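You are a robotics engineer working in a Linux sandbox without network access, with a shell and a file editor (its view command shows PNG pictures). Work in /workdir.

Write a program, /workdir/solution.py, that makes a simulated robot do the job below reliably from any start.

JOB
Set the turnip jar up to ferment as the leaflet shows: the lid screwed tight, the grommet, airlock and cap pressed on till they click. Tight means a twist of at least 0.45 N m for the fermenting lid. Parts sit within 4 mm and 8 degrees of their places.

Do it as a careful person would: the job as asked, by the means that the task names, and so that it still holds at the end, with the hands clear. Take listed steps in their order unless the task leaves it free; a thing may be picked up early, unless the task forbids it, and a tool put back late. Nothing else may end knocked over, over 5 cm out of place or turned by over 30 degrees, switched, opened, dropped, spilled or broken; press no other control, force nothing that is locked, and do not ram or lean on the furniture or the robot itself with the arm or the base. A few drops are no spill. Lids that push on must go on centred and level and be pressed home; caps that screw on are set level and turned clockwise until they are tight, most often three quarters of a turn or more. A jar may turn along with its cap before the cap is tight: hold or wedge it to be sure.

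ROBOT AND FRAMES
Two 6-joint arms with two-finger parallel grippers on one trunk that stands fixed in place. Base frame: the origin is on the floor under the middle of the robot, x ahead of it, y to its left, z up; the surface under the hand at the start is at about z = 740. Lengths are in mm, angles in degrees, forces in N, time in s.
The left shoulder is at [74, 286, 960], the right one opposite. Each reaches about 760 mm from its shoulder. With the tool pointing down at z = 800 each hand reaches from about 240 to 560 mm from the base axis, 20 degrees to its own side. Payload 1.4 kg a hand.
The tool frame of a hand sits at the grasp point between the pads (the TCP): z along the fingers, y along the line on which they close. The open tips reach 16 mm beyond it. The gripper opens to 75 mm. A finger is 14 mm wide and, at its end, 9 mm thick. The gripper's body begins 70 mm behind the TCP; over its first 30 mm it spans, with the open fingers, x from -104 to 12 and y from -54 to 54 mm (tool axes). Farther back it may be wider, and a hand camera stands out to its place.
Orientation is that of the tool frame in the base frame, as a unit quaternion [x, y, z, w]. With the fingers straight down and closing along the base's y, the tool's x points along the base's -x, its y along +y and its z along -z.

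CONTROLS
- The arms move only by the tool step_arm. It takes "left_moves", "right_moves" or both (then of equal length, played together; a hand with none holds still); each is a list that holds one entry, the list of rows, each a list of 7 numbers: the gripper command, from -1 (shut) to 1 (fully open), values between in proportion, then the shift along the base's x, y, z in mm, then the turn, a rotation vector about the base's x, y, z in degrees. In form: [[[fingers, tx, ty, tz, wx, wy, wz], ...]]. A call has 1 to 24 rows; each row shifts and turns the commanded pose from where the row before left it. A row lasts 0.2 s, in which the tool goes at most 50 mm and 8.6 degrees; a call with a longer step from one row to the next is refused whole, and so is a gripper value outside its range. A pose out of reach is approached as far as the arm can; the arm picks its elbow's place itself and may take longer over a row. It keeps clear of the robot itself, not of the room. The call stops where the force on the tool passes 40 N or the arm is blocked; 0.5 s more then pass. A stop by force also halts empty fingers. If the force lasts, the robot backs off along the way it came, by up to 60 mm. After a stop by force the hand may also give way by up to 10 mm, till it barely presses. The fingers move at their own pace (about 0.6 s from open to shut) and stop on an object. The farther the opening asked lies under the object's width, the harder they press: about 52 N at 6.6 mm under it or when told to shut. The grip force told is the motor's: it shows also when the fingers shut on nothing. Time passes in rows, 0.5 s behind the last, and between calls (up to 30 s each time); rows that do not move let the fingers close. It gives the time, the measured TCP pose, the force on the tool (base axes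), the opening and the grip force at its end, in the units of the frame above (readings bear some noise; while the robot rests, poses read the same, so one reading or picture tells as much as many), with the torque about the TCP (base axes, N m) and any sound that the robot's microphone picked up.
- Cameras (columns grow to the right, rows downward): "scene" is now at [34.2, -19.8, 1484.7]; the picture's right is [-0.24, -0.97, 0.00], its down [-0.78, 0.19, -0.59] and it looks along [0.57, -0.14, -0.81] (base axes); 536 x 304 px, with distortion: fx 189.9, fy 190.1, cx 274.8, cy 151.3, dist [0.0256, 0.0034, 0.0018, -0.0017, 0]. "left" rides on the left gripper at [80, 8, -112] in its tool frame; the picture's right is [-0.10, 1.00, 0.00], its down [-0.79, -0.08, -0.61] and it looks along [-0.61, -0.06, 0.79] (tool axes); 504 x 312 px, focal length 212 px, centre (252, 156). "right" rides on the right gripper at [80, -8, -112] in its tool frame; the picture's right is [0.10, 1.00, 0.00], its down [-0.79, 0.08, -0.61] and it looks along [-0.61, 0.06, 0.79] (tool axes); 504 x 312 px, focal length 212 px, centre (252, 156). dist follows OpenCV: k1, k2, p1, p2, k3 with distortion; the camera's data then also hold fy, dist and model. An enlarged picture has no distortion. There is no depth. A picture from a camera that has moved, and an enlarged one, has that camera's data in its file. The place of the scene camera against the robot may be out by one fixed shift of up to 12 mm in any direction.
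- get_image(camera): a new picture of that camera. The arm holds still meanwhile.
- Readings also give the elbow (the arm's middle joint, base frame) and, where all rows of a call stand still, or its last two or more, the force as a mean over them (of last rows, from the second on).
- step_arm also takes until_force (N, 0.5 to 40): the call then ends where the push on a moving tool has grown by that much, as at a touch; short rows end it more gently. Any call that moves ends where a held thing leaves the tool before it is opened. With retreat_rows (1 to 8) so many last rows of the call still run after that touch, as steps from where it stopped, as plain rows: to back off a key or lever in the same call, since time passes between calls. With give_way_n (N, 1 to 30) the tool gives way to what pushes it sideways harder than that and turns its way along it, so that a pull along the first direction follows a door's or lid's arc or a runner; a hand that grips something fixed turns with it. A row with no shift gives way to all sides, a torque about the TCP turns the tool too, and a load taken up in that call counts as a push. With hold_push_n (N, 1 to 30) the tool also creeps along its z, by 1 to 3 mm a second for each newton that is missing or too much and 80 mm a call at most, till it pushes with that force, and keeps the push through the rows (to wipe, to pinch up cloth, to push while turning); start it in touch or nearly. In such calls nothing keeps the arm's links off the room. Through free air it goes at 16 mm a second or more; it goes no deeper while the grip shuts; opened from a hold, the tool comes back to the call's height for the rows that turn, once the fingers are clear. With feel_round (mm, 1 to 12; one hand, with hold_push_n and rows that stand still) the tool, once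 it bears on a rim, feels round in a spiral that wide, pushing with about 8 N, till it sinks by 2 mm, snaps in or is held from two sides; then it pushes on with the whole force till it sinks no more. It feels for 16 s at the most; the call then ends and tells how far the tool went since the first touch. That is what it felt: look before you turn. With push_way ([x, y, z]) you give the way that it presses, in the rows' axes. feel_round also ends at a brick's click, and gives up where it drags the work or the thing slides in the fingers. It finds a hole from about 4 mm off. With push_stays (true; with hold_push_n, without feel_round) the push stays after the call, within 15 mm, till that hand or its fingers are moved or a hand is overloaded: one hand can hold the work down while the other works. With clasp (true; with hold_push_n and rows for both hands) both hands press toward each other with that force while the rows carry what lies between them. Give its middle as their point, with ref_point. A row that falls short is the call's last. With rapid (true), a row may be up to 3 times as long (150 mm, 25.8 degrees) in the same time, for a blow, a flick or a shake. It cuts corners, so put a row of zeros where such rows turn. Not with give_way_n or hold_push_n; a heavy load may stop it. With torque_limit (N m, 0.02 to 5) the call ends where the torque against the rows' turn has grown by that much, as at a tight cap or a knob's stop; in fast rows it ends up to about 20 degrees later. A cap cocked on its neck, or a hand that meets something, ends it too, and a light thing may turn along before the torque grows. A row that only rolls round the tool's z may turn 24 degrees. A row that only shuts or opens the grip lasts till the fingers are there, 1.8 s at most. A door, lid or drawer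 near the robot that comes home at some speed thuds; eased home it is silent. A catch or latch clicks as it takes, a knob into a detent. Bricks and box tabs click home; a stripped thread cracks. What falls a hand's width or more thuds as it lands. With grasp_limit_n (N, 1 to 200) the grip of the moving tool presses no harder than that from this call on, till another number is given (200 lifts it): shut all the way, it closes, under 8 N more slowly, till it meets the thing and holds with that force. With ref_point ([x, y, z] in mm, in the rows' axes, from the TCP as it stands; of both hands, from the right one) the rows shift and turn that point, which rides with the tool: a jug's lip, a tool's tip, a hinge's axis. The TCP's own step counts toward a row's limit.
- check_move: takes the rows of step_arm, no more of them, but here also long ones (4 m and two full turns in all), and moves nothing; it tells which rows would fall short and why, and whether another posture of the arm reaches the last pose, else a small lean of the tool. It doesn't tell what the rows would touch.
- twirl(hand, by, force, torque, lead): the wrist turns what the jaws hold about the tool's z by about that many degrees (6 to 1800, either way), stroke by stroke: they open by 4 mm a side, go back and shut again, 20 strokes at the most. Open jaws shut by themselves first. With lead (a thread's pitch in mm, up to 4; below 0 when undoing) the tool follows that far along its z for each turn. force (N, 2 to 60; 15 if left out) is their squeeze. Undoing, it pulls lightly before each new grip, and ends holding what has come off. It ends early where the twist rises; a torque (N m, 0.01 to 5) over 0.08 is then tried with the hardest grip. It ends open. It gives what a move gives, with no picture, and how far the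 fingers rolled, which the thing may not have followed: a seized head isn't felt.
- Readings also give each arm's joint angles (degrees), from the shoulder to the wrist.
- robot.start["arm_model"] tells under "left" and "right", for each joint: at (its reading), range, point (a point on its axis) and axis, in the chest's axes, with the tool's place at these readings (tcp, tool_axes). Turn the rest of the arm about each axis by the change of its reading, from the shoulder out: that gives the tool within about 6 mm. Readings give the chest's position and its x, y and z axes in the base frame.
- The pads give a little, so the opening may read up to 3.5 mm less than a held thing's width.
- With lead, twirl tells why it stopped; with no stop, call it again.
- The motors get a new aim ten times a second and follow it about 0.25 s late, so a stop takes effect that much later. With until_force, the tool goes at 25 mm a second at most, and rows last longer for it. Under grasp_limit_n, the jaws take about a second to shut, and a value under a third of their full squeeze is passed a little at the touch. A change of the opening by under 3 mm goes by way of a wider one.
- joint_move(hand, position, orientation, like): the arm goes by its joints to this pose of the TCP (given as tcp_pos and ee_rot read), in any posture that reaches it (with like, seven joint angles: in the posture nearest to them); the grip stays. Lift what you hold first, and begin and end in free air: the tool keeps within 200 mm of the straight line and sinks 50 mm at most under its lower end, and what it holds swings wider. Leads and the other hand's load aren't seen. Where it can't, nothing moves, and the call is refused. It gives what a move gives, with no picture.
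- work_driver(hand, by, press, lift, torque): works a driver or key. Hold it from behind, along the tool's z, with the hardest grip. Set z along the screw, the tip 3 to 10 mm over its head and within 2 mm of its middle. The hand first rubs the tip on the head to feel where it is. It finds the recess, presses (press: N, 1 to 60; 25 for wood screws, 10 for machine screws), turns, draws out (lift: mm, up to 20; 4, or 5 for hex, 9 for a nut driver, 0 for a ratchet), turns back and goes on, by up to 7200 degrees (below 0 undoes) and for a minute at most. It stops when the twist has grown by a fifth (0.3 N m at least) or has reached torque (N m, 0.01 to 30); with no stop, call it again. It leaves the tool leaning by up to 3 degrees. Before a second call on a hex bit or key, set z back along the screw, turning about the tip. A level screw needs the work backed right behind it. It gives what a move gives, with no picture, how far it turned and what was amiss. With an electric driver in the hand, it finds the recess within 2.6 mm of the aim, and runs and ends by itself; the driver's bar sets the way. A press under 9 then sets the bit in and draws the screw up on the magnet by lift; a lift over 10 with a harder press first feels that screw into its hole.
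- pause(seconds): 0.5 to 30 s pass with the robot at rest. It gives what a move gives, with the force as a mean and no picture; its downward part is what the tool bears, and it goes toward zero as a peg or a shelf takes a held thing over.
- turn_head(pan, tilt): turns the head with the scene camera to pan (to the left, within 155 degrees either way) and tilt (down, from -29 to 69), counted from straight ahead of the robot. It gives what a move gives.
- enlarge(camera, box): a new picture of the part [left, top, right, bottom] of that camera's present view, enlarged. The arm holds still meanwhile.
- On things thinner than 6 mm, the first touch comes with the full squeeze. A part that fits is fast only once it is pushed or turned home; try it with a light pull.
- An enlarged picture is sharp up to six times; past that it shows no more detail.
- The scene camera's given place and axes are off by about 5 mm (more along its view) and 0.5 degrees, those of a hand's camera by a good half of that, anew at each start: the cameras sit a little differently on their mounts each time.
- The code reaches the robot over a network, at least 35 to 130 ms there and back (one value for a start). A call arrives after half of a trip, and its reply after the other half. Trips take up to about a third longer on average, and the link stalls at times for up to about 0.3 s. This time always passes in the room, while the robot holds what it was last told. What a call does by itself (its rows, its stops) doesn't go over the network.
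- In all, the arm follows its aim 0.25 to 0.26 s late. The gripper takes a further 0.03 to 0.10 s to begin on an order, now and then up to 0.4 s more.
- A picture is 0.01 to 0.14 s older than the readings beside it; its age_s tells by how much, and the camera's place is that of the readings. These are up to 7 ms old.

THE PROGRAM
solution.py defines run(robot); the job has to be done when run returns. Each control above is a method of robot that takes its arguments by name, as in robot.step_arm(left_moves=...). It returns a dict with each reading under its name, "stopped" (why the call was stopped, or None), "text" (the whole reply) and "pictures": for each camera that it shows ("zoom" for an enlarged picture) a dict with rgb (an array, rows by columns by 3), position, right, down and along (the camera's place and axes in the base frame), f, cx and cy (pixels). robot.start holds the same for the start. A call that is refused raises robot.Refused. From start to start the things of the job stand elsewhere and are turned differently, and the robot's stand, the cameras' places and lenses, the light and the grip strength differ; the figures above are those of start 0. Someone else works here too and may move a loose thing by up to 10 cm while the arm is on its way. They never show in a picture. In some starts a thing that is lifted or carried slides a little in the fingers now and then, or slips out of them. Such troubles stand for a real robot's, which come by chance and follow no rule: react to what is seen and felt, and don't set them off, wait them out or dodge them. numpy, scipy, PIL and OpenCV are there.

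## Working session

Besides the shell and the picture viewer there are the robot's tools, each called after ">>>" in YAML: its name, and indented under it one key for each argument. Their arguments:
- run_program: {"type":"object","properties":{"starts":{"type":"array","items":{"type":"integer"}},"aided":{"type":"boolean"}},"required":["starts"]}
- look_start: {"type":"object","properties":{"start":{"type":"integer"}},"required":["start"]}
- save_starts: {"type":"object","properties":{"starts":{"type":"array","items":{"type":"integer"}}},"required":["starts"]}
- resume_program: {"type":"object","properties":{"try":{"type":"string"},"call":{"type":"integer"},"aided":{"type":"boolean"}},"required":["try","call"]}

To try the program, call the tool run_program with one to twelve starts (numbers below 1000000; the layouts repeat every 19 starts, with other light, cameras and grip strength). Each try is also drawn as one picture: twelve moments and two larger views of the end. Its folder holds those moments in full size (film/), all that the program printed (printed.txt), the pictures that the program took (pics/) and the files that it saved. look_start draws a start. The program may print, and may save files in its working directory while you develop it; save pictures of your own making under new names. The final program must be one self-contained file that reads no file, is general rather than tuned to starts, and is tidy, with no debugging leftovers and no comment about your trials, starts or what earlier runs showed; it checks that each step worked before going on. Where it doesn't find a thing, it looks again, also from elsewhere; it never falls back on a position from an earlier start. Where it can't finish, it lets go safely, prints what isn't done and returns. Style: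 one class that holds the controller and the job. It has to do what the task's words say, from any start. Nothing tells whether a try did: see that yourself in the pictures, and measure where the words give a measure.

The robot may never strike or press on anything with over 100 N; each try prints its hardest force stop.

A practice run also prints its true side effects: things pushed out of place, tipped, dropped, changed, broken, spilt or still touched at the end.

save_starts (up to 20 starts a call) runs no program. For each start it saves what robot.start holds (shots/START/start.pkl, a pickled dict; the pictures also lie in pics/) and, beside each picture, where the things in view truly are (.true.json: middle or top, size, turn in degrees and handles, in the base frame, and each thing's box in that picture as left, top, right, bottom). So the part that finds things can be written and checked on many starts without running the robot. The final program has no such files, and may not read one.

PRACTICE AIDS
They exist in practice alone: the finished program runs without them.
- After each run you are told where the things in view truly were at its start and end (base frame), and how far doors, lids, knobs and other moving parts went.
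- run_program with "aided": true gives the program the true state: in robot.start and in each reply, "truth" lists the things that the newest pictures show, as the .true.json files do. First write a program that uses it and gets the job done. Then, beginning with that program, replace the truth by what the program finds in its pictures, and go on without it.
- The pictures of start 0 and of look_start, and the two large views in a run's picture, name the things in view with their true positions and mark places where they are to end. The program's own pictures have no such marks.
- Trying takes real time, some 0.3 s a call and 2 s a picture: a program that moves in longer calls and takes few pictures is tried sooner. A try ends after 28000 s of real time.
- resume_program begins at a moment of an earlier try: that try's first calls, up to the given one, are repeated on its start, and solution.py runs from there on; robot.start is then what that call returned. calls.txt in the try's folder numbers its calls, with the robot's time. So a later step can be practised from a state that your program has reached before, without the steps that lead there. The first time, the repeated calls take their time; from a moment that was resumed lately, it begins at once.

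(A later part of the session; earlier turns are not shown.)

```bash
cd /workdir && sed -n 1,380p src/50_job.py
```

```text
# ---------------------------------------------------------------- the controller and the job

class Fermenter:
    """Sets the turnip jar up to ferment. A step that goes wrong raises RuntimeError and is tried again."""

    def __init__(self, robot):
        self.robot, self.now = robot, dict(robot.start)
        self.arms = {hand: Data(aim=self.joints(hand), gap=75.0, friction=FRICTION, load=None, parked=False,
                                way_out=UP) for hand in SIDES}
        self.cameras = {name: Data(error=NO_ERROR, shift=np.zeros(3), colour=None, lens=None,
                                   home=self.joints(name) if name in SIDES else None) for name in (*SIDES, 'scene')}
        self.sightings, self.things, self.fitted, self.boards, self.missed = [], [], [], [], []
        self.jar = self.handle = self.leaflet = self.edge = self.rack = self.placed = None
        self.calibrated, self.centred, self.handle_seen, self.tight = [], False, False, False
        self.to_run_down, self.snaps, self.clicks, self.tried = THREAD, 0, 0, []

    # ------------------------------------------------------------ readings and motion

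    def call(self, control, **arguments):
        reply = getattr(self.robot, control)(**arguments)
        self.now.update(reply)
        heard = str(reply.get('heard') or '')
        self.snaps += heard.count('snap') + heard.count('click')
        self.clicks += heard.count('snap') + heard.count('click') - heard.count('pop')
        return reply

    def reading(self, hand):
        return np.array(self.now[hand + '_tcp_pos']), Rotation.from_quat(self.now[hand + '_ee_rot']).as_matrix()

    def joints(self, hand):
        """The joint angles, reckoned from the tool's reading, which is finer than their own."""
        read = np.array(self.now[hand + '_joint angles'])[[0, 1, 3, 4, 5, 6]]
        reckoned = inverse(hand, *self.reading(hand))
        return reckoned if abs(reckoned - read).max() < 1 else read

    def tool(self, hand):
        """Where the tool truly is."""
        return forward(hand, self.joints(hand), self.cameras[hand].error)

    def gap(self, hand):
        return self.now[hand + '_finger_gap']

    def solve(self, hand, at, axes):
        joints = inverse(hand, at, axes, self.cameras[hand].error)
        if not ((joints > JOINT_LOW + 1) & (joints < JOINT_HIGH - 1)).all():
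            raise RuntimeError(f'the {hand} arm does not reach there')
        return joints

    def steps(self, hand, path):
        """The tool's shift and turn from each of these postures to the next."""
        places = forward(hand, np.vstack([self.arms[hand].aim, path]))
        turns = turn_of(places.axes[1:] @ np.swapaxes(places.axes[:-1], 1, 2))
        return np.hstack([np.diff(places.at, axis=0), turns])

    def barred(self, hand, path):
        """Tells whether the robot would hold an arm back from these postures, to keep it off the other one."""
        rows = [[1.0, *step] for step in self.steps(hand, path).tolist()]
        return 'other arm' in self.call('check_move', **{hand + '_moves': [rows]})['text']

    def play(self, hand, path, gaps=None, bearing=False):
        """Tell an arm these joint angles, one to a row. It may be stopped only if it is meant to bear on something."""
        arm, rows = self.arms[hand], []
        for step, gap in zip(self.steps(hand, path), [arm.gap] * len(path) if gaps is None else gaps):
            count = int(max(norm(step[:3]) / 49, norm(step[3:]) / 8.4)) + 1
            rows += [[float(gap) / 37.5 - 1, *(step / count).tolist()]] * count
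            arm.gap = gap
        for first in range(0, len(rows), 24):
            stopped = self.call('step_arm', **{hand + '_moves': [rows[first:first + 24]]})['stopped']
            if stopped:
                arm.aim = self.joints(hand)
                arm.load = None if 'left the tool' in stopped else arm.load
                if bearing and 'blocked' in stopped:
                    return
                raise RuntimeError(f'the {hand} arm stopped: {stopped}')
        arm.aim = np.array(path[-1])

    def sweep(self, hand, corners, pace=1.0):
        """Move through these postures in free air, softly, each joint told ahead by as much as it sticks."""
        corners = np.vstack([self.arms[hand].aim, corners])
        steps = np.diff(corners, axis=0)
        ways = np.linalg.norm(np.diff(forward(hand, corners).at, axis=0), axis=1)
        rows = np.maximum.reduce([ways / 28, abs(steps).max(1) / 5, abs(steps[:, 1:4].sum(1)) / 5]) / pace + 1e-3
        marks = np.append(0, np.cumsum(rows))
        count = int(np.ceil(marks[-1])) + 2
        speeds = np.minimum(np.minimum(np.arange(count), np.arange(count)[::-1]) + 1, 3)
        times = np.cumsum(speeds) / speeds.sum() * marks[-1]
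        path = np.array([np.interp(times, marks, joint) for joint in corners.T]).T
        ahead = np.clip(np.diff(path, axis=0, prepend=corners[:1]) / 0.04, -1, 1) * self.friction(hand, path)
        self.play(hand, np.vstack([path + ahead, path[-1] + ahead[-1], path[-1]]))
        self.arms[hand].aim = self.joints(hand)

    def friction(self, hand, joints):
        """Half the band (degrees) in which each joint sticks; it is wider the farther the arm reaches."""
        reach = np.linalg.norm(forward(hand, joints).at[..., :2] - [60, 300 * SIDES[hand]], axis=-1, keepdims=True)
        return self.arms[hand].friction * (1 + np.array([0, 0.0016, 0.0006, 0.0006, 0, 0]) * (reach - 480))

    def tremble(self, hand, path, fading=8, strength=1.3):
        """A path with a tremor on it that keeps the joints from sticking, and that fades out at its end."""
        path = np.vstack([path, np.repeat(path[-1:], fading + 1, axis=0)])
        sizes = np.concatenate([np.full(len(path) - fading - 1, strength), np.linspace(strength, 0.7, fading), [0]])
        wave = np.where((np.arange(len(path)) + 1) // 2 % 2, -1.0, 1.0) * sizes
        return path + np.outer(wave, SHAKE * self.friction(hand, path[-1]))

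    def line(self, hand, at, axes, step):
        """Postures along the straight line from the tool's aim to a pose."""
        here = forward(hand, self.arms[hand].aim, self.cameras[hand].error)
        turned = turn_of(axes @ here.axes.T)
        count = int(max(norm(at - here.at), 3 * norm(turned)) / step) + 1
        shares = np.arange(1, count + 1) / count
        return self.solve(hand, here.at + np.outer(shares, at - here.at),
                          np.array([turn(share * turned) @ here.axes for share in shares]))

    def ease(self, hand, at, axes, step=3.5, within=np.inf, free=True):
        """Bring the tool to a pose exactly. In free air the aim is then tied to where the arm came to rest."""
        for _ in range(3):
            self.play(hand, self.tremble(hand, self.line(hand, at, axes, step)))
            if free and self.now[hand + '_force'][2] > 6:
                raise RuntimeError(f'the {hand} hand has met something')
            if free:
                self.arms[hand].aim = self.joints(hand)
            if norm((self.tool(hand).at - at) * [1, 1, 0.5]) < within:
                break

    def height_over(self, hand, at):
        return float(self.tool(hand).at[2] - at[2])

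    def shoulder_turn(self, hand, down):
        """The turn of the shoulder alone that lowers the tool by so much."""
        return np.degrees(down / norm(self.tool(hand).at[:2] - [60, 300 * SIDES[hand]])) * SHOULDER

    def slide(self, hand, down, onward=False):
        """Lower or lift the tool by the shoulder. With no tremor, the other joints stick and keep it in line."""
        here = self.joints(hand)
        start = self.arms[hand].aim if onward else here + np.sign(down) * self.friction(hand, here) * SHOULDER
        self.play(hand, np.linspace(start, start + self.shoulder_turn(hand, down), 9))

    def let_down(self, hand, at, axes, drop, within=1.5):
        """Bring the tool down to a pose from this high over it, slowly and with no tremor on the way."""
        over = forward(hand, self.solve(hand, at, axes) - self.shoulder_turn(hand, drop), self.cameras[hand].error)
        for _ in range(4):
            self.ease(hand, over.at, over.axes, 2.0)
            if norm((self.tool(hand).at - over.at)[:2]) < within:
                break
        self.slide(hand, max(self.height_over(hand, at) - 4, 1))
        self.slide(hand, max(self.height_over(hand, at), 0), onward=True)

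    def relax(self, hand):
        """Stop pushing, without pulling: aim the arm at where it is."""
        self.play(hand, np.linspace(self.arms[hand].aim, self.joints(hand), 4)[1:], bearing=True)

    def shift(self, hand, by, pace=1.0):
        """Move the tool straight, by as much of this shift as the arm can."""
        here = forward(hand, self.arms[hand].aim, self.cameras[hand].error)
        path = inverse(hand, here.at + np.outer(np.arange(1, 9) / 8, by), here.axes, self.cameras[hand].error)
        reached = ((path > JOINT_LOW + 1) & (path < JOINT_HIGH - 1)).all(1) & (path[:, 2] > 18)
        if reached[0]:
            self.sweep(hand, path[np.cumprod(reached) > 0], pace)

    def withdraw(self, hand):
        arm = self.arms[hand]
        way, arm.way_out = arm.way_out, UP
        self.shift(hand, 50 * way, 0.35)

    def open(self, hand, gap):
        arm = self.arms[hand]
        if abs(arm.gap - min(gap, 75)) > 0.5:
            self.play(hand, [arm.aim] * 3, [min(gap, 75)] * 3)
        arm.load = None

    def shut(self, hand, width):
        """Close the fingers gently on something of this width, then with their whole force."""
        arm = self.arms[hand]
        gaps = [*np.arange(arm.gap - 6, max(width - 4, 1), -6), 0, 0, 0]
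        self.play(hand, [arm.aim] * len(gaps), gaps)
        if not width - 5 < self.gap(hand) < width + 3:
            raise RuntimeError(f"the fingers shut to {self.gap(hand)} mm, not on {width:.0f}")

    # ------------------------------------------------------------ keeping clear

    def ground(self, points):
        """Height of the table, a board or the gasket's rack under these points."""
        height = np.full(np.shape(points)[:-1], TABLE)
        for board in self.boards:
            height[(abs((points - board.at) @ board.axes)[..., :2] < [130, 120]).all(-1)] = TABLE + BOARD
        if self.rack is not None:
            height[np.linalg.norm((points - self.rack)[..., :2], axis=-1) < 47] = TABLE + 2 * BOARD
        return height

    def furniture(self):
        """All that stands still: the robot's stand, the table, the boards and the leaflet."""
        found = [block((0, 0, 565), (178, 700, 300)), block((500, -760, 900), (700, 130, 600))]
        found.append(block(((self.edge or 200) + 500, 0, TABLE - 50), (500, 900, 50)))
        found += [block(board.at, (130, 120, BOARD), board.axes) for board in self.boards]
        if self.boards:
            grey = self.boards[1]
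            found += [block(grey.at + grey.axes @ [*spot, BOARD], size) for spot, *size in PEGS]
        if self.rack is not None:
            found.append(block([*self.rack[:2], TABLE + BOARD], (47, BOARD)))
        if self.leaflet is not None:
            sheet = self.leaflet.axes @ about(1, LEAFLET_LEAN)
            found.append(block(self.leaflet.at + sheet @ [25, 0, 150], (30, 215, 160), sheet))
        return found

    def obstacles(self, hand, *but):
        """What an arm must keep clear of, but for these things."""
        found = self.furniture() + [block((100, -440 * SIDES[hand], 1200), (240, 195, 340))]
        if not self.arms[OTHER[hand]].parked:
            found += arm_blocks(self.tool(OTHER[hand]))
        for thing in self.things + self.fitted[3:] + [self.jar]:
            if thing is not None and all(thing is not other for other in but):
                found += blocks_of(thing.name, thing)
        if self.handle is not None and all(other != 'handle' for other in but if isinstance(other, str)):
            found.append(handle_block(self.jar, self.handle))
        return found

    def room(self, hand, postures):
        """For each posture, the least room around the arm and what it holds."""
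        arm = self.arms[hand]
        balls = hand_balls(max(arm.gap, self.gap(hand)))
        if arm.load:
            rings = ring_points(arm.load.name, arm.load)[::2]
            balls = np.vstack([balls, np.column_stack([rings, np.ones(len(rings))])])
        return clearances(forward(hand, postures, self.cameras[hand].error), balls, self.obstacles(hand)).min(1)

    def travel(self, hand, goal):
        """Go to a posture by the shortest way that keeps well clear of everything."""
        error, start, loaded = self.cameras[hand].error, self.arms[hand].aim, self.arms[hand].load is not None
        ends = forward(hand, np.array([start, goal]), error)
        if abs(goal - start).max() < 0.5:
            return

        def detours(k):
            inward = -unit((ends.at[k] - [60, 300 * SIDES[hand], 0]) * [1, 1, 0])
            ways = [up * UP + back * inward for up in (40, 90, 150, 220) for back in (0, 60, 130)]
            postures = inverse(hand, ends.at[k] + ways, ends.axes[k], error)
            return [[]] + [[posture] for posture in postures[np.isfinite(strain(postures))]]

        def shortfall(route):
            postures = np.vstack([np.linspace(a, b, int(abs(b - a).max() / 1.5) + 2) for a, b in zip(route, route[1:])])
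            room, at = self.room(hand, postures), forward(hand, postures, error).at
            near_ends = [room[k] - 1 + 0.2 * np.linalg.norm(at - at[k], axis=1) for k in (0, -1)]
            return (np.minimum(np.minimum(*near_ends), 24) - room).max()

        def length(route):
            beyond_table = np.maximum(self.edge + 60 - forward(hand, route).at[1:-1, 0], 0).sum() if loaded else 0
            return np.linalg.norm(np.diff(route, axis=0) * [1, 1, 0.7, 0.5, 0.4, 0.3], axis=1).sum() + beyond_table

        high = [[], *([inverse(hand, [60, 300 * SIDES[hand], 1080] + 330 * level(heading), tool(heading, 35))]
                      for heading in SIDES[hand] * np.array([-45, -15, 15]))]
        routes = [np.array([start, *a, *b, *c, goal]) for a, b, c in itertools.product(detours(0), high, detours(1))]
        routes.sort(key=length)
        tried = []
        for route in routes[:30] + routes[30::4]:
            tried.append((shortfall(route), route))
            if tried[-1][0] <= 0:
                break
        lack, route = min(tried, key=lambda pair: pair[0])
        if lack > 10:
            raise RuntimeError(f'no clear way for the {hand} arm')
        self.arms[hand].parked = False
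        self.sweep(hand, route[1:], 0.8 if loaded else 1.1)

    def park(self, hand):
        side = SIDES[hand]
        if not self.arms[hand].parked:
            self.travel(hand, inverse(hand, np.array([290, 375 * side, 1100]), tool(12 * side, 35)))
            self.arms[hand].parked = True
        if not self.arms[hand].load:
            self.open(hand, 75)

    # ------------------------------------------------------------ looking

    def base_of(self, name):
        camera = self.cameras[name]
        return camera_base(name, camera, self.joints(name) if name in SIDES else None, camera.error)

    def snap(self, name, points=None):
        """A picture, enlarged around these points if any, with its camera given in the frame that it rides on."""
        camera = self.cameras[name]
        if points is None:
            picture = dict(self.call('get_image', camera=name)['pictures'][name])
        else:
            base, size = self.base_of(name), camera.lens.size
            pixels = project(camera.lens, (points - base.at) @ base.axes).clip(0, size)
            half = size * np.clip((np.ptp(pixels, axis=0) / size).max(), 1 / 6, 1) / 2
            middle = np.clip((pixels.min(0) + pixels.max(0)) / 2, half, size - half)
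            box = [float(x) for x in (*(middle - half), *(middle + half))]
            picture = dict(self.call('enlarge', camera=name, box=box)['pictures']['zoom'])
        if camera.home is None:
            camera.home = np.array(picture['position'], float)
        at, axes = self.reading(name) if name in SIDES else (camera.home, np.eye(3))
        picture['position'] = (picture['position'] - at) @ axes + camera.shift
        for key in ('right', 'down', 'along'):
            picture[key] = picture[key] @ axes
        if points is None:
            camera.colour = table_colour_in(picture['rgb']) if camera.colour is None else camera.colour
            camera.lens = lens_of(picture)
        return picture

    def look(self, name, points=None):
        """A view of the room, with the fingers masked."""
        view, base = make_view(self.snap(name, points), self.cameras[name].colour), self.base_of(name)
        if name in SIDES:
            hide_hand(view, self.gap(name))
        view.eye, view.axes = base.at + base.axes @ view.eye, view.axes @ base.axes.T
        return view

    def shows(self, name, points):
        """The share of these points that lie in a camera's field, clear of its fingers."""
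        lens, base = self.cameras[name].lens, self.base_of(name)
        lens = Data(**vars(lens), hidden=np.zeros(lens.size[::-1], np.float32))
        hide_hand(lens, self.gap(name))
        return in_sight(lens, project(lens, (points - base.at) @ base.axes)).mean()

    def others(self, but=None):
        """Names and poses of what may hide a thing."""
        found = [(thing.name, thing) for thing in self.things + self.fitted if thing is not but]
        if self.jar is not None and but is not self.jar:
            found.append(stacked(['jar', 'turnips'], self.jar)[1])
        for hand, arm in self.arms.items():
            if arm.load and arm.load is not but:
                found.append((arm.load.name, self.load_pose(hand)))
        return found

    def new_thing(self, name, seen):
        """A thing at rest, with the height that its middle should have and the doubt about that."""
        tilt, height = min(rest_poses(name), key=lambda rest: abs(rest[0] - angle(seen.axis, UP)))
        rim = ring_points(name, seen, 5.0)
        under = self.ground(rim[rim[:, 2] < rim[:, 2].min() + 0.3 * height + 2])
        flat = np.ptp(under) < 1 and abs(tilt - angle(seen.axis, UP)) < 9
        thing = Data(name=name, at=seen.at, axis=seen.axis, height=under.mean() + height, doubt=0.7 if flat else 5.0,
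                     upright=flat and tilt == 0, sure=name != 'bell')
        if name == 'jar':
            thing.height, thing.doubt, thing.upright = TABLE + height, 0.7, True
        elif on_jar(seen):
            thing.height, thing.doubt, thing.upright = seen.at[2], 20.0, False
        return thing

    def note(self, name, view, seen, thing):
        """Keep a sighting, to tell the camera's error from."""
        base, far = self.base_of(name), norm(seen.at - view.eye)
        across = 0.5 + 0.0015 * far if name in SIDES else 1.5
        along = far * (0.006 + 0.2 / SHAPES[thing.name].radius * far / 200 if name in SIDES else 0.2)
        lean = np.hypot(np.sqrt(np.trace(seen.spread[3:, 3:])), np.radians(0.6))
        self.sightings.append(Data(
            camera=name, joints=self.joints(name) if name in SIDES else np.zeros(6), thing=thing,
            at=(seen.at - base.at) @ base.axes, axis=seen.axis @ base.axes,
            weights=frame(seen.at - view.eye).T / np.array([[across], [across], [along]]),
            upright=(name in SIDES and thing.upright) / lean))

    def overview(self, areas):
        """The table from above, with the arms out of the way, from pictures of these areas (x, y and half sizes)."""
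        for hand in SIDES:
            self.park(hand)
        base, pictures = self.base_of('scene'), []
        for x, y, deep, wide in areas:
            corners = np.array([(x + a, y + b, TABLE) for a in (-deep, deep) for b in (-wide, wide)])
            picture = self.snap('scene', corners)
            picture['position'] = base.at + picture['position']
            pictures.append(dict(picture, **{key: base.axes @ picture[key] for key in ('right', 'down', 'along')}))
        return top_view(pictures, self.cameras['scene'].colour)

    def survey(self):
        """Look over the table with the scene camera, and bring the map of it up to date."""
        top = self.overview([(x, y, 150, 200) for x in (560, 310) for y in (0, 370, -370)]
                            + [(790, y, 130, 330) for y in (290, -290)])
        self.leaflet, self.edge = find_leaflet(top), table_edge(top)
        self.boards = [find_board(top, white) for white in (True, False)]
        self.rack = self.boards[0].at + self.boards[0].axes @ [55, -55, 0]
        self.survey_jar(top, allowed_ground(top, self.leaflet, self.edge))
        allowed = self.open_ground(top)
        for name in PARTS:
            self.survey_parts(name, top, allowed)

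    def glance(self):
        """Survey the table anew if anything on it has been moved."""
        top = self.overview([(480, y, 230, 290) for y in (270, -270)])
        if not all(self.in_place(thing, top) for thing in self.things + [self.jar]):
```

```bash
cd /workdir && sed -n 380,720p src/50_job.py
```

```text
        if not all(self.in_place(thing, top) for thing in self.things + [self.jar]):
            self.survey()

    def in_place(self, thing, top):
        """Tells whether the view from above shows a thing where it was, or could not show it there for the jar."""
        if thing is self.jar:
            seen = fit(['jar', 'turnips'], thing, top, self.others(thing), 6.0, 1.0, (6.0, 6.0, 4.0))
            return seen.score > 0.4 and norm((seen.at - thing.at)[:2]) < 12
        seen = fit(thing.name, thing, top, self.others(thing), 5.0, 5.0, 5.0)
        sight = thing.at + np.linspace(0, 0.4, 20)[:, None] * (top.eye - thing.at)
        stack = [each for part in [self.jar, *self.fitted[4:]] for each in blocks_of(part.name, part)]
        hidden = distance_to(stack, sight).min() < 3
        return hidden or seen.evidence > 0.07 and norm(seen.at - thing.at) < 9

    def open_ground(self, view):
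        """Mask of where a picture may show loose parts."""
        allowed = allowed_ground(view, self.leaflet, self.edge)
        for name, at in stacked(['jar', 'turnips'], self.jar)[1:] + [(part.name, part) for part in self.fitted]:
            fill(view, allowed, ring_points(name, at, 2.0), 0.0)
        return allowed

    def survey_jar(self, top, allowed):
        """Find the jar, where it was or else by the colour of the turnips. A handle that is not seen is behind it."""
        if self.jar is None or not self.in_place(self.jar, top):
            found = [find_jar(top, pose(spot + (SEATS['jar'] - SEATS['turnips']) * UP), 30.0, height=12.0)
                     for spot in patches('turnips', top, allowed)[:4]]
            seen = max(found, key=lambda each: each.evidence, default=None)
            if seen is None or seen.score < 0.45:
                raise RuntimeError('the jar is not to be seen')
            seen.at = on_plane(top, project(top, seen.at), TABLE + SEATS['jar'])
            self.jar = self.jar or seen
            self.move_jar((seen.at - self.jar.at) * [1, 1, 0])
            self.note('scene', top, seen, self.jar)
        (heading, plain), behind = find_handle(top, self.jar), heading_of(self.jar.at - top.eye)
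        self.handle_seen = plain > 0.015
        self.handle = heading if self.handle_seen else behind + np.clip(wrap((self.handle or 0) - behind), -25, 25)

    def move_jar(self, by):
        for part in self.fitted:
            part.at = part.at + by
        self.jar = self.new_thing('jar', pose(self.jar.at + by))

    def survey_parts(self, name, top, allowed):
        """Find the loose parts of one kind. One that is not seen is taken to be hidden where it was."""
        known = [thing for thing in self.things if thing.name == name]
        wanted = ORDER[len(self.fitted):].count(name)
        still = [thing for thing in known if self.in_place(thing, top)]
        if len(still) < wanted:
            for seen in find_part(name, top, allowed, self.ground, [stacked(['jar', 'turnips'], self.jar)[1]]):
                refuted = sum(norm(seen.at - at) < 12 for at in self.missed) > 1
                if len(still) < wanted and not refuted and all(norm(seen.at - thing.at) > 20 for thing in still):
                    still.append(self.new_thing(name, seen))
                    self.note('scene', top, seen, still[-1])
        still += [thing for thing in known if all(norm(thing.at - other.at) > 20 for other in still)]
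        self.things = [thing for thing in self.things if thing.name != name] + still[:wanted]

    def missing(self):
        """The kinds of which fewer loose parts are known than are still to be fitted."""
        known = [thing.name for thing in self.things]
        return [name for name in PARTS if known.count(name) < ORDER[len(self.fitted):].count(name)]

    def vantage(self, point, dislike, distances=(150.0, 200.0, 260.0)):
        """Take a hand to where its camera sees a point, along a line of sight that is little disliked."""
        grid = np.meshgrid(np.arange(-110, 111, 10.0), np.arange(-10, 51, 10.0), distances, (0.1, 0.45))
        heading, tilt, far, up = (each.ravel() for each in grid)
        axes, options = tool(heading, tilt), []
        for hand in SIDES:
            lens = self.cameras[hand].lens
            sight = (axes @ unit(lens.axes[2] - up[:, None] * lens.axes[1])[..., None])[..., 0]
            eye = point - far[:, None] * sight
            postures = inverse(hand, eye - axes @ lens.eye, axes, self.cameras[hand].error)
            cost = strain(postures) + dislike(sight) + far / 100 + self.arms[hand].parked
            if norm((point - self.jar.at)[:2]) > 55:
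                line = point + np.linspace(0, 1, 12)[:, None, None] * (eye - point)
                cost += 8 * ramp(distance_to(blocks_of('jar', self.jar), line).min(0), 15, -5)
            reached = np.isfinite(cost)
            if reached.any():
                cost = cost[reached] + 20 * ramp(self.room(hand, postures[reached]), 35, 10)
                options.append((cost.min(), hand, postures[reached][cost.argmin()]))
        cost, hand, posture = min(options, key=lambda option: option[0], default=(np.inf, None, None))
        if cost > 20:
            raise RuntimeError('no hand can look there')
        self.park(OTHER[hand])
        self.travel(hand, posture)
        return hand

    def seek(self, names):
        """Look for missing parts of these kinds with the hand cameras: behind the jar first, then all over the table."""
        behind = self.jar.at + 105 * unit((self.jar.at - self.cameras['scene'].home) * [1, 1, 0])
        spots = [(*behind[:2], side, 90) for side in (-1, 1)]
        spots += [(x, y, 0, 130) for y in (-110, 110, -320, 320, -500, 500) for x in (self.edge + 110, 590)]
        for x, y, side, reach in spots:
            wanted, spot = [name for name in self.missing() if name in names], np.array([x, y, TABLE + 15])
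            if not wanted:
                return
            try:
                hand = self.vantage(spot, lambda sight: 6 * (1 + sight[:, 2]) + 2 * side * sight[:, 1], (230.0, 290.0))
            except RuntimeError:
                continue
            view = self.look(hand, np.array([spot + reach * level(heading) for heading in range(0, 360, 45)]))
            allowed = self.open_ground(view)
            for name in wanted:
                for seen in find_part(name, view, allowed, self.ground, self.others()):
                    apart = all(norm(seen.at - thing.at) > 20 for thing in self.things)
                    if name in self.missing() and seen.score > 0.6 and apart:
                        self.things.append(self.new_thing(name, seen))

    def calibrate(self, hand):
        """Learn the arm's friction, where its camera sits, and how far it is from its readings."""
        side, camera, arm = SIDES[hand], self.cameras[hand], self.arms[hand]
        bands = []
        for k, (at, heading, tilt) in enumerate((((400, 320, 980), 0, 15), ((450, 170, 1010), -35, 40))):
            posture = inverse(hand, np.array(at) * [1, side, 1], tool(side * heading, tilt))
            self.travel(hand, posture)
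            if k == 0:
                self.find_mount(hand)
            rests = []
            for way in (1, -1):
                self.play(hand, posture + np.outer([1.5, 3, 3.5, 2.7, 1.8, 0.9, 0], way * SHAKE))
                rests.append(self.joints(hand))
            bands.append((rests[0] - rests[1]) * SHAKE / 2 / self.friction(hand, posture))
            self.sight_things(hand, 45.0 if k == 0 else 15.0)
        arm.friction = FRICTION * np.clip((sum(bands) + 1) / 3, 0.7, 1.4)
        self.calibrated.append(hand)

    def find_mount(self, hand):
        camera, views, gaps = self.cameras[hand], [], []
        self.snap(hand)
        for gap in (0, 75):
            self.open(hand, gap)
            here = self.tool(hand)
            corners = np.array([(0, y, z) for y in (-55, 55) for z in (25, -40)])
            views.append(make_view(self.snap(hand, here.at + corners @ here.axes.T), camera.colour))
            gaps.append(self.gap(hand))
        shift, agreeing = camera_shift(views, gaps)
        if agreeing > 50:
            camera.shift = camera.shift + shift
        self.snap(hand)

    def sight_things(self, hand, reach):
        """Look at the things that are in view, the plainest first, and adjust the cameras by each."""
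        plain = ['gasket', 'follower', 'cap', 'weight', 'jar', 'lid', 'cup', 'grommet', 'bell']
        for thing in sorted(self.things + [self.jar], key=lambda thing: plain.index(thing.name)):
            if norm(thing.at - self.tool(hand).at) > 450 or self.shows(hand, ring_points(thing.name, thing)) < 0.85:
                continue
            view = self.look(hand, around(thing.name, thing, reach + 8))
            if thing is self.jar:
                seen = find_jar(view, thing, reach, 0.15 * reach, 30.0)
            else:
                guess = search(thing.name, thing, view, reach + 5)[0]
                seen = fit(thing.name, guess, view, self.others(thing), 0.1 * reach + 4, 12.0, 30.0)
            if seen.score > 0.62 and seen.seen > 0.6:
                self.note(hand, view, seen, thing)
                adjust(self.cameras, self.sightings)
                reach = max(0.6 * reach, 12.0)

    def inspect(self, hand, thing, anew=True):
        """A close look at a loose part. Returns it as it truly lies."""
        name, others = thing.name, self.others(thing)
        view = self.look(hand, around(name, thing, 18.0 if anew else 6.0))
        guesses = [search(name, thing, view, 20.0)[0] if anew else thing]
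        if anew:
            guesses += resting_guesses(name, view.eye, guesses[0].at, float(self.ground(thing.at)))
        seen = best_fit(name, guesses, view, others, 5.0 if anew else 3.0, 6.0, 0.09)
        seen = fit(name, seen, view, others, 1.5, 10.0, 10.0)
        if seen.score < 0.55 or seen.seen < 0.3:
            self.forget(thing)
            self.missed.append(thing.at)
            raise RuntimeError(f'the {name} is not where it was seen')
        sure = thing.sure and abs(seen.axis @ thing.axis) > 0.8 and norm(seen.at - thing.at) < 15
        if name == 'bell':
            closed_end = thing.axis if sure else closed_end_of(seen, view)
            if closed_end is not None:
                seen.axis, sure = seen.axis * np.sign(seen.axis @ closed_end), True
        if norm(seen.at - thing.at) > 8 or angle(seen.axis, thing.axis) > 25:
            self.forget(thing)
            thing = self.new_thing(name, seen)
            self.things.append(thing)
        if anew:
            self.note(hand, view, seen, thing)
            adjust(self.cameras, self.sightings)
            base, last = self.base_of(hand), self.sightings[-1]
            seen = pose(base.at + base.axes @ last.at, base.axes @ last.axis)
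        thing.at, thing.axis, thing.sure = seen.at, seen.axis, sure or name != 'bell'
        if thing.doubt < 1 and abs(thing.at[2] - thing.height) < 4:
            sight = thing.at - view.eye
            thing.at = thing.at + 0.6 * sight * (thing.height - thing.at[2]) / min(sight[2], -60)
        if thing.upright and angle(thing.axis, UP) < 4:
            thing.axis = UP
        return thing

    def forget(self, thing):
        self.things = [other for other in self.things if other is not thing]

    def load_pose(self, hand):
        here, load = self.tool(hand), self.arms[hand].load
        return pose(here.at + here.axes @ load.at, here.axes @ load.axis)

    def check_load(self, hand):
        """See how the part now sits in the fingers."""
        load, here, guess = self.arms[hand].load, self.tool(hand), self.load_pose(hand)
        if self.gap(hand) < load.hold.width - 6:
            raise RuntimeError(f'the {load.name} has slipped out')
        view, others = self.look(hand, around(load.name, guess, 8.0)), self.others(load)
        play = here.axes @ np.diag(np.square([4.0, 0.7, 4.0])) @ here.axes.T
        seen = fit(load.name, guess, view, others, 3.0, 8.0, play)
        if seen.score < 0.7:
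            pad = here.at + here.axes @ PAD
            for pivot in (turn(degrees * here.axes[:, 1]) for degrees in (0, -15, 15, -35, 35)):
                start = pose(pad + pivot @ (guess.at - pad), pivot @ guess.axis)
                start.at += here.axes @ ((search(load.name, start, view, 10.0)[0].at - start.at) @ here.axes * [1, 0, 1])
                other = fit(load.name, start, view, others, 4.0, 10.0, play)
                seen = other if other.evidence > seen.evidence + 0.06 else seen
        if seen.score < 0.55:
            raise RuntimeError(f'the {load.name} is not to be seen in the fingers')
        load.at, load.axis = (seen.at - here.at) @ here.axes, seen.axis @ here.axes

    # ------------------------------------------------------------ planning grips

    def grips(self, name, at, but=None, fitting=False):
        """Cost of each way to hold a part at a pose (by hand, hold and tilt), and the best heading for it."""
        part, ways = PARTS[name], holds(name)
        costs = np.full((2, len(ways), len(TILTS), len(HEADINGS)), np.inf)
        tilts, headings = np.meshgrid(TILTS, HEADINGS, indexing='ij')
        for (h, hand), (k, hold) in itertools.product(enumerate(SIDES), enumerate(ways)):
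            error = self.cameras[hand].error
            place, axes = grip_on(at, hold, headings, tilts)
            usable = (axes[..., 2, 2] < (0.05 if fitting else -0.25)) & (abs(axes[..., 2, 1]) < 0.4)
            usable &= (abs(tilts) == 90) | (hold.roll == 0)
            place, axes = place[usable], axes[usable]
            if not len(place):
                continue
            rise = rise_over(name, at, hold) + 8
            if fitting:
                rise = max(part.meet + 14 - part.stop, rise * (part.tips > 0) + 8)
            postures = inverse(hand, place, axes, error)
            cost = (strain(postures) + strain(inverse(hand, place + rise * UP, axes, error))) / 2
            cost += 8 * axes[:, 2, 1] ** 2 + 3 * (fitting and hold.level != ways[0].level) + (hold.roll != 0)
            for tried in self.tried:
                if tried.hand == hand and norm(tried.at - at.at) < 15:
                    cost += 3 * ramp(degrees_apart(axes, tried.axes), 40, 10)
            reached = np.isfinite(cost)
            if reached.any():
                cost[reached] += self.crowding(hand, postures[reached], min(hold.width + 16, 75), but, on_jar(at))
            costs[h, k][usable] = cost
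        if fitting:
            costs += ((((TILTS - 30) / 25) ** 2).clip(0, 4) + 8 * ((TILTS > part.tilt) | (TILTS < -10)))[:, None]
        return Data(cost=costs.min(-1), heading=HEADINGS[costs.argmin(-1)], all=costs)

    def crowding(self, hand, postures, gap, but, at_jar):
        """The cost of how little room the hand has in these grips. Its tips may just touch the ground."""
        place, balls = forward(hand, postures, self.cameras[hand].error), hand_balls(gap)
        room = clearances(place, balls, self.obstacles(hand, but))
        if at_jar:
            return lack_of(room[:, 16:].min(1))
        tips = place.at[:, None] + balls[:4, :3] @ np.swapaxes(place.axes, 1, 2)
        nearby = self.ground(tips[:, :, None] + [15 * level(heading) for heading in range(0, 360, 60)])
        at_edge = (nearby > tips[..., 2:] - 1).any(1).mean(1)
        room[:, :4] = 2 * room[:, :4] + 13
        room[:, 16:] -= 7
        room[:, 35:38] += 4
        return lack_of(room.min(1)) + 8 * at_edge

    def free_spots(self, name, but):
        """Some flat, open places at which a part can be put down."""
        radius = max(SHAPES[name].radius, SHAPES[name].height / 2)
        grid = np.array([(x, y, 0) for x in np.arange(self.edge + radius + 22, 600, 12.0) for y in range(-420, 421, 12)])
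        heights = self.ground(grid[:, None] + [(radius + 16) * level(heading) for heading in range(0, 360, 30)])
        grid[:, 2] = heights.max(1)
        raised = [each for each in self.obstacles('left', but) if len(each.half) == 2 or each.half[0] < 100]
        room = distance_to(raised, grid + 10 * UP) - radius
        good = (np.ptp(heights, axis=1) < 1) & (room > 18)
        grid, room = grid[good], room[good]
        wishes = [(self.edge + 50, 0), (self.edge + 50, 170), (self.edge + 50, -170), (420, 290), (420, -290), (460, 0)]
        best = {int(np.argmin(np.linalg.norm(grid[:, :2] - wish, axis=1) + 3 * np.maximum(60 - room, 0))) for wish in wishes}
        return [grid[k] for k in sorted(best)]

    def stopovers(self, name, but):
        """Ways to put a part down so as to grip it anew: the pose to let go in, and the costs of both grips."""
        found, lean = [], PARTS[name].lean
        for spot, (tilt, height) in itertools.product(self.free_spots(name, but), rest_poses(name)):
            lying = 0 < tilt < 180
            for heading in range(0, 360, 45) if lying else [0]:
                rest = pose(spot + height * UP, about(2, heading) @ about(1, tilt) @ UP)
                again = self.grips(name, rest, but)
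                risk = 6.0 if (name, tilt == 0) in (('cup', True), ('cap', False)) else 1.0 * (tilt > 0)
                found.append(Data(at=rest, put=again, again=again, risk=risk))
                if lying:
                    leans = [(heading, tilt + 18)] * (name == 'grommet' and tilt == 90)
                else:
                    leans = [(way, lean) for way in range(0, 360, 90) if tilt == 0 and lean]
                for way, leaning in leans:
                    loose = pose(spot, about(2, way) @ about(1, leaning) @ UP)
                    loose.at[2] += spot[2] - ring_points(name, loose)[:, 2].min()
                    found.append(Data(at=loose, put=self.grips(name, loose, but), again=again, risk=risk + 2))
        return found

    def choose(self, name, costs, but=None, regrip=False):
        """Of the grips that have these costs, the best for taking a part to the jar, by way of stopovers if need be."""
        seat = self.seat(name)
        seat.at = seat.at + PARTS[name].stop * UP
        there = self.grips(name, seat, but, fitting=True)
        onward, stopovers = [there.cost], []
        if regrip or (costs + there.cost).min() > 6.5:
            stopovers = self.stopovers(name, but)
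            for _ in range(3):
                least = np.min(onward, axis=0)
                onward = [there.cost] + [7 + stop.risk + stop.put.cost + (stop.again.cost + least).min()
                                         for stop in stopovers]
        total = costs + np.array(onward)
        total[0] += 50 * regrip
        if not np.isfinite(total.min()):
            raise RuntimeError(f'no way to bring the {name} to the jar')
        goal, *grip = np.unravel_index(total.argmin(), total.shape)
        grip, stop = tuple(grip), stopovers[goal - 1] if goal else Data(at=seat, put=there)
        hold, tilt = holds(name)[grip[1]], TILTS[grip[2]]
        return Data(grip=grip, hand=list(SIDES)[grip[0]], hold=hold, tilt=tilt, stopover=stop.at if goal else None,
                    cost=total.min(), axes_there=grip_on(stop.at, hold, stop.put.heading[grip], tilt)[1])

    def plan(self, thing, near=None):
        """How to grip a loose part; a hand that is near it already is preferred as it stands."""
        costs = self.grips(thing.name, thing, thing).all
        for k, hold in enumerate(holds(thing.name) if near else ()):
            apart = degrees_apart(grip_on(thing, hold, *np.meshgrid(HEADINGS, TILTS))[1], self.tool(near).axes)
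            costs[list(SIDES).index(near), k] += np.minimum(apart / 40, 1.0) ** 2 - 1.5
        plan = self.choose(thing.name, costs.min(-1), thing)
        plan.axes = grip_on(thing, plan.hold, HEADINGS[costs[plan.grip].argmin()], plan.tilt)[1]
        return plan

    def plan_onward(self, hand):
        """Where to take the part that a hand holds. It is gripped anew if it sits badly or has failed to go on."""
        load, ways = self.arms[hand].load, holds(self.arms[hand].load.name)
        misses = [norm((tool_at(load, hold, np.eye(3)))) + 99 * (hold.roll != load.hold.roll) for hold in ways]
        k = int(np.argmin(misses))
        axis = (tool(0, TILTS) @ about(2, ways[k].roll))[:, 2]
        off = np.degrees(np.arccos(np.clip(axis @ load.axis, -1, 1)))
        costs = np.full((2, len(ways), len(TILTS)), np.inf)
        costs[list(SIDES).index(hand), k] = np.where(off < off.min() + 6, off / 3, np.inf)
        off_centre = norm(np.cross(PAD - load.at, load.axis)) > 5.5 and load.name == 'weight'
        return self.choose(load.name, costs, regrip=off_centre or load.tries > 1)
```

```bash
cd /workdir && sed -n 266,280p src/52_job.py; grep -n "PARTS" -A22 src/40_arm.py | sed -n 1,70p; cat tmp/xs.py; grep -n "def enter" -A42 runs/043_start37/solution.py; grep -n "def stir" -A22 runs/047_start63/solution.py
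```

```text
            self.relax(hand)
            if self.snaps > snaps:
                return
            high = np.clip(self.height_over(hand, at), 1.0, high)
            self.slide(hand, -10.0)

    def sight_cap(self, hand):
        """See how the cap lies on the cup: level, or hooked over one side of its rim."""
        seat = self.seat('cap')
        view = self.look(hand, around('cap', seat, 16.0))
        start = search('cap', pose(seat.at + 3 * UP), view, 14.0)[0]
        starts = [pose(start.at, unit(UP + 0.3 * level(heading))) for heading in range(0, 360, 60)]
        cap = best_fit('cap', [start, *starts], view, self.others(), 5.0, 4.0, enough=0.9)
        if cap.score < 0.55 or cap.seen < 0.3:
            raise RuntimeError('the cap is not to be seen on the cup')
221:PARTS = {
222-    'follower': handling(12.0, (37.0, 28.0), meet=52.0, lean=45.0, press=1.0, play=(8.0, 12.0)),
223-    'weight': handling(54.0, (8.5,), meet=45.0, lean=45.0, stop=36.0, play=(9.0, 13.0)),
224-    'gasket': handling(10.0, (9.0,), meet=7.5, lean=65.0, press=4.0, aside=40.0, play=(3.2, 3.2)),
225-    'lid': handling(52.0, (29.5,), meet=16.0, lean=45.0, stop=6.4, press=4.0, play=(3.5, 5.0)),
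226-    'grommet': handling(26.0, (22.0, 14.0), meet=10.5, lean=12.0, press=13.0, tips=8.0, ends=True),
227-    'cup': handling(36.0, (40.0,), meet=19.0, lean=0.0, press=7.0, tilt=70.0, tips=27.0),
228-    'bell': handling(21.0, (30.0, 17.0), meet=39.0, lean=15.0, stop=16.0, tilt=95.0, play=(5.0, 8.0), ends=True),
229-    'cap': handling(42.0, (8.5,), meet=9.0, lean=45.0, stop=11.5, press=3.0, tips=16.0, ends=True),
230-}
231-TILTS = np.arange(-180.0, 180.0, 5.0)
232-HEADINGS = np.arange(-180.0, 180.0, 10.0)
233-
234-
235-def holds(name):
236-    """The ways to hold a part: the pads' level over its middle, their offset from its axis, and the tool's roll."""
237:    part, height = PARTS[name], SHAPES[name].height
238-    found = [Data(level=level - height / 2, aside=side * part.aside, roll=0.0, width=part.width)
239-             for level in part.levels for side in ((-1, 1) if part.aside else (0,))]
240-    return found + [Data(level=0.0, aside=0.0, roll=90.0, width=height)] * part.ends
241-
242-
243-def tool_at(at, hold, axes):
244-    """Place of the tool that holds a part so, with these axes."""
245-    return at.at + hold.level * at.axis + hold.aside * axes[..., 1] - axes @ PAD
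246-
247-
248-def grip_on(at, hold, heading, tilt):
249-    """Place and axes of the tool that holds a part so; heading and tilt count from the part's axis."""
250-    axes = frame(at.axis) @ tool(heading, tilt) @ about(2, hold.roll)
251-    return tool_at(at, hold, axes), axes
252-
253-
254-def degrees_apart(axes, other):
255-    return np.degrees(np.arccos(np.clip(((axes * other).sum((-1, -2)) - 1) / 2, -1, 1)))
256-
257-
258-def on_jar(at):
259-    return at.at[2] > TABLE + 90
_insert = Fermenter.insert
def insert(self, hand, axes):
    if self.arms[hand].load.name != 'cap' or getattr(self, 'poked', 0): return _insert(self, hand, axes)
    self.poked = 1; hold = holds('cap')[0]; first = hand, axes
    t0 = time.time()
    for k, (r, h) in enumerate([(0, 0), (2.5, 130), (2.5, 40), (0, 0), (2.5, 220), (2, 0), (0, 0), (3, 270), (0, 0)]):
        say('X trial', k, r, h)
        at, axes = self.bring_over(hand, axes, 9.0)
        self.let_down(hand, at + r * level(h) + 11.5 * UP, axes, 11.0, within=0.7)
        self.relax(hand); self.open(hand, 56); say('X released', stackz(self))
        hand, axes = self.right_cap(hand, axes)
        say('X righted', stackz(self))
        if time.time() - t0 > 900: break
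        if hand != first[0]: self.park(hand)
        hand, axes = first
        at, axes = grip_on(self.seat('cap'), hold, hd(axes), angle(axes[:, 2], -UP))
        self.open(hand, 62); self.travel(hand, self.solve(hand, at + 35 * UP, axes))
        cap = self.sight_cap(hand); cap.at[2] = self.seat('cap').at[2] + 1.5
        self.grasp(hand, Data(name='cap', at=cap.at, axis=UP), hold, axes, fixed=True)
        self.arms[hand].load.fixed = False
        self.relax(hand); self.slide(hand, -16.0); self.shift(hand, 12 * UP, 0.2); self.check_load(hand)
    else:
        return _insert(self, hand, axes)
    self.placed = Data(name='cap', meet=9.0, snaps=self.snaps, looks=0)
    self.press_home(hand, 'cap', axes, 1.0); self.shift(hand, 40 * UP, 0.3); self.confirm(hand)
Fermenter.insert = insert
1897:    def enter(self, hand, at, axes, meet):
1898-        """Feel the part into the mouth of its seat. Tells whether it has sunk in."""
1899-        name = self.arms[hand].load.name
1900-        self.ease(hand, at + (meet + 4) * UP, axes, 2.0, within=1.5)
1901-        if name == 'gasket':
1902-            self.hook_in(hand, at, axes)
1903-            if self.height_over(hand, at) > meet - 4:
1904-                self.hook_in(hand, at, axes)
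1905-        else:
1906-            self.play(hand, self.tremble(hand, self.line(hand, at + max(meet - 9, 0) * UP, axes, 1.5), 3))
1907-        for radius in (2.5, 4.5):
1908-            height = self.height_over(hand, at)
1909-            if height < meet - 4.5:
1910-                break
1911-            self.lean(hand, at + (height - 1) * UP, axes, PARTS[name].feel / 2, PARTS[name].feel, radius, 18)
1912-        return self.height_over(hand, at) < meet - 4.5
1913-
1914-    def press_home(self, hand, name, axes, high):
1915-        """Press on a part, which stands so high over its seat, ever harder and then ever lighter, till it clicks.
1916-
1917-        The finger tips do it: were the part held, its click would jerk the joint under it open.
1918-        """
1919-        part, snaps = PARTS[name], self.snaps
1920-        at = self.seat(name).at + (SHAPES[name].height / 2 + TIP) * UP - axes @ PAD
1921-        self.ease(hand, at + (high + 7) * UP, axes, 2.5)
1922-        self.open(hand, part.tips)
1923-        posture = self.solve(hand, at, axes)
1924-        for more in (0, 1, 2, 4):
1925-            self.ease(hand, at + (high + 4) * UP, axes, 2.0, within=1.5)
1926-            paths = [self.tremble(hand, self.line(hand, at + UP, axes, 1.5), 3, 1.1)]
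1927-            paths += [self.pushing(hand, [posture] * 2, [force] * 2) for force in np.arange(part.press + more) + 1]
1928-            paths += [self.tremble(hand, self.pushing(hand, [posture] * 6, [force] * 6), 3)
1929-                      for force in (2.5, 1.5, 0.7, 0.0, -0.5)]
1930-            for path in paths:
1931-                if self.snaps == snaps:
1932-                    self.play(hand, path, bearing=True)
1933-            self.relax(hand)
1934-            if self.snaps > snaps:
1935-                return
1936-
1937-    def insert(self, hand, axes):
1938-        """Put the part that a hand holds in its place, let go of it, and see that it sits there."""
1939-        load = self.arms[hand].load
1910:    def stir(self, hand, force):
1911-        """Push sideways with the part that is held, twice all round, while the shoulder keeps it bearing."""
1912-        arm, posture, shares = self.arms[hand], self.joints(hand), np.arange(1, 25) / 24
1913-        leans = np.array([lean_on(hand, posture, self.cameras[hand].error, arm.load.at, way) for way in np.eye(3)[:2]])
1914-        leans *= (force + self.friction(hand, posture) / np.hypot(*leans)) * [1, 0, 0, 1, 1, 0]
1915-        ways = [min(4 * share, 1, 8 * (1 - share)) * level(720 * share)[:2] for share in shares]
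1916-        self.play(hand, arm.aim + ways @ leans, bearing=True)
1917-
1918:    def stir_in(self, hand, at, axes, meet):
1919-        """Let the cap down on the cup and stir it till it sinks. A tremor would jerk the cup's joints open."""
1920-        for _ in range(3):
1921-            self.poise(hand, at + (meet + 1) * UP, axes, 1.0)
1922-            for force in (0.0, 1.0, 1.5, 1.5):
1923-                if force:
1924-                    self.stir(hand, force)
1925-                if self.height_over(hand, at) > 4:
1926-                    self.slide(hand, self.height_over(hand, at) - 2)
1927-                if self.height_over(hand, at) < 4 or self.snaps > self.placed.snaps:
1928-                    return True
1929-            self.relax(hand)
1930-            self.shift(hand, 18 * UP, 0.2)
1931-        return False
1932-
1933-    def enter(self, hand, at, axes, meet):
1934-        """Feel the part into the mouth of its seat. Tells whether it has sunk in."""
1935-        name = self.arms[hand].load.name
1936-        if name == 'cap':
1937-            return self.stir_in(hand, at, axes, meet)
1938-        self.ease(hand, at + (meet + 4) * UP, axes, 2.0, within=1.5)
1939-        if name == 'gasket':
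1940-            self.hook_in(hand, at, axes)
--
2431:def stir_in(self, hand, at, axes, meet):
2432-    if not getattr(self, 'poked', 0):
2433-        self.poked = 1
2434-        for k, (r, h) in enumerate([(0, 0), (1.5, 0), (1.5, 180), (1.5, 90), (1.5, 270), (0, 0), (2.5, 45), (2.5, 225), (2.5, 135), (2.5, 315), (0, 0), (1, 0), (1, 180), (0, 0)]):
2435-            say('X trial', k, r, h)
2436-            ok = _stir_in(self, hand, at + r * level(h), axes, meet)
2437-            say('X result', ok, stackz(self))
2438-            if self.snaps > self.placed.snaps: return True
2439-            if ok:
2440-                self.relax(hand); self.slide(hand, -14.0); self.shift(hand, 8 * UP, 0.2)
2441-        say('X release trials')
2442-        for k in range(3):
2443-            self.poise(hand, at + (meet + 1) * UP, axes, 1.0)
2444-            self.slide(hand, self.height_over(hand, at) - 4)
2445-            self.relax(hand)
2446-            load = self.arms[hand].load
2447-            self.open(hand, 50); say('X released', stackz(self))
2448-            self.shut(hand, 42); self.arms[hand].load = load; say('X regripped', stackz(self))
2449-            self.relax(hand); self.slide(hand, -14.0); self.shift(hand, 12 * UP, 0.2)
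2450-            self.check_load(hand)
2451-            at, axes = self.holding(hand, self.seat('cap'), axes)
2452-    say('X real')
2453-    return _stir_in(self, hand, at, axes, meet)
```

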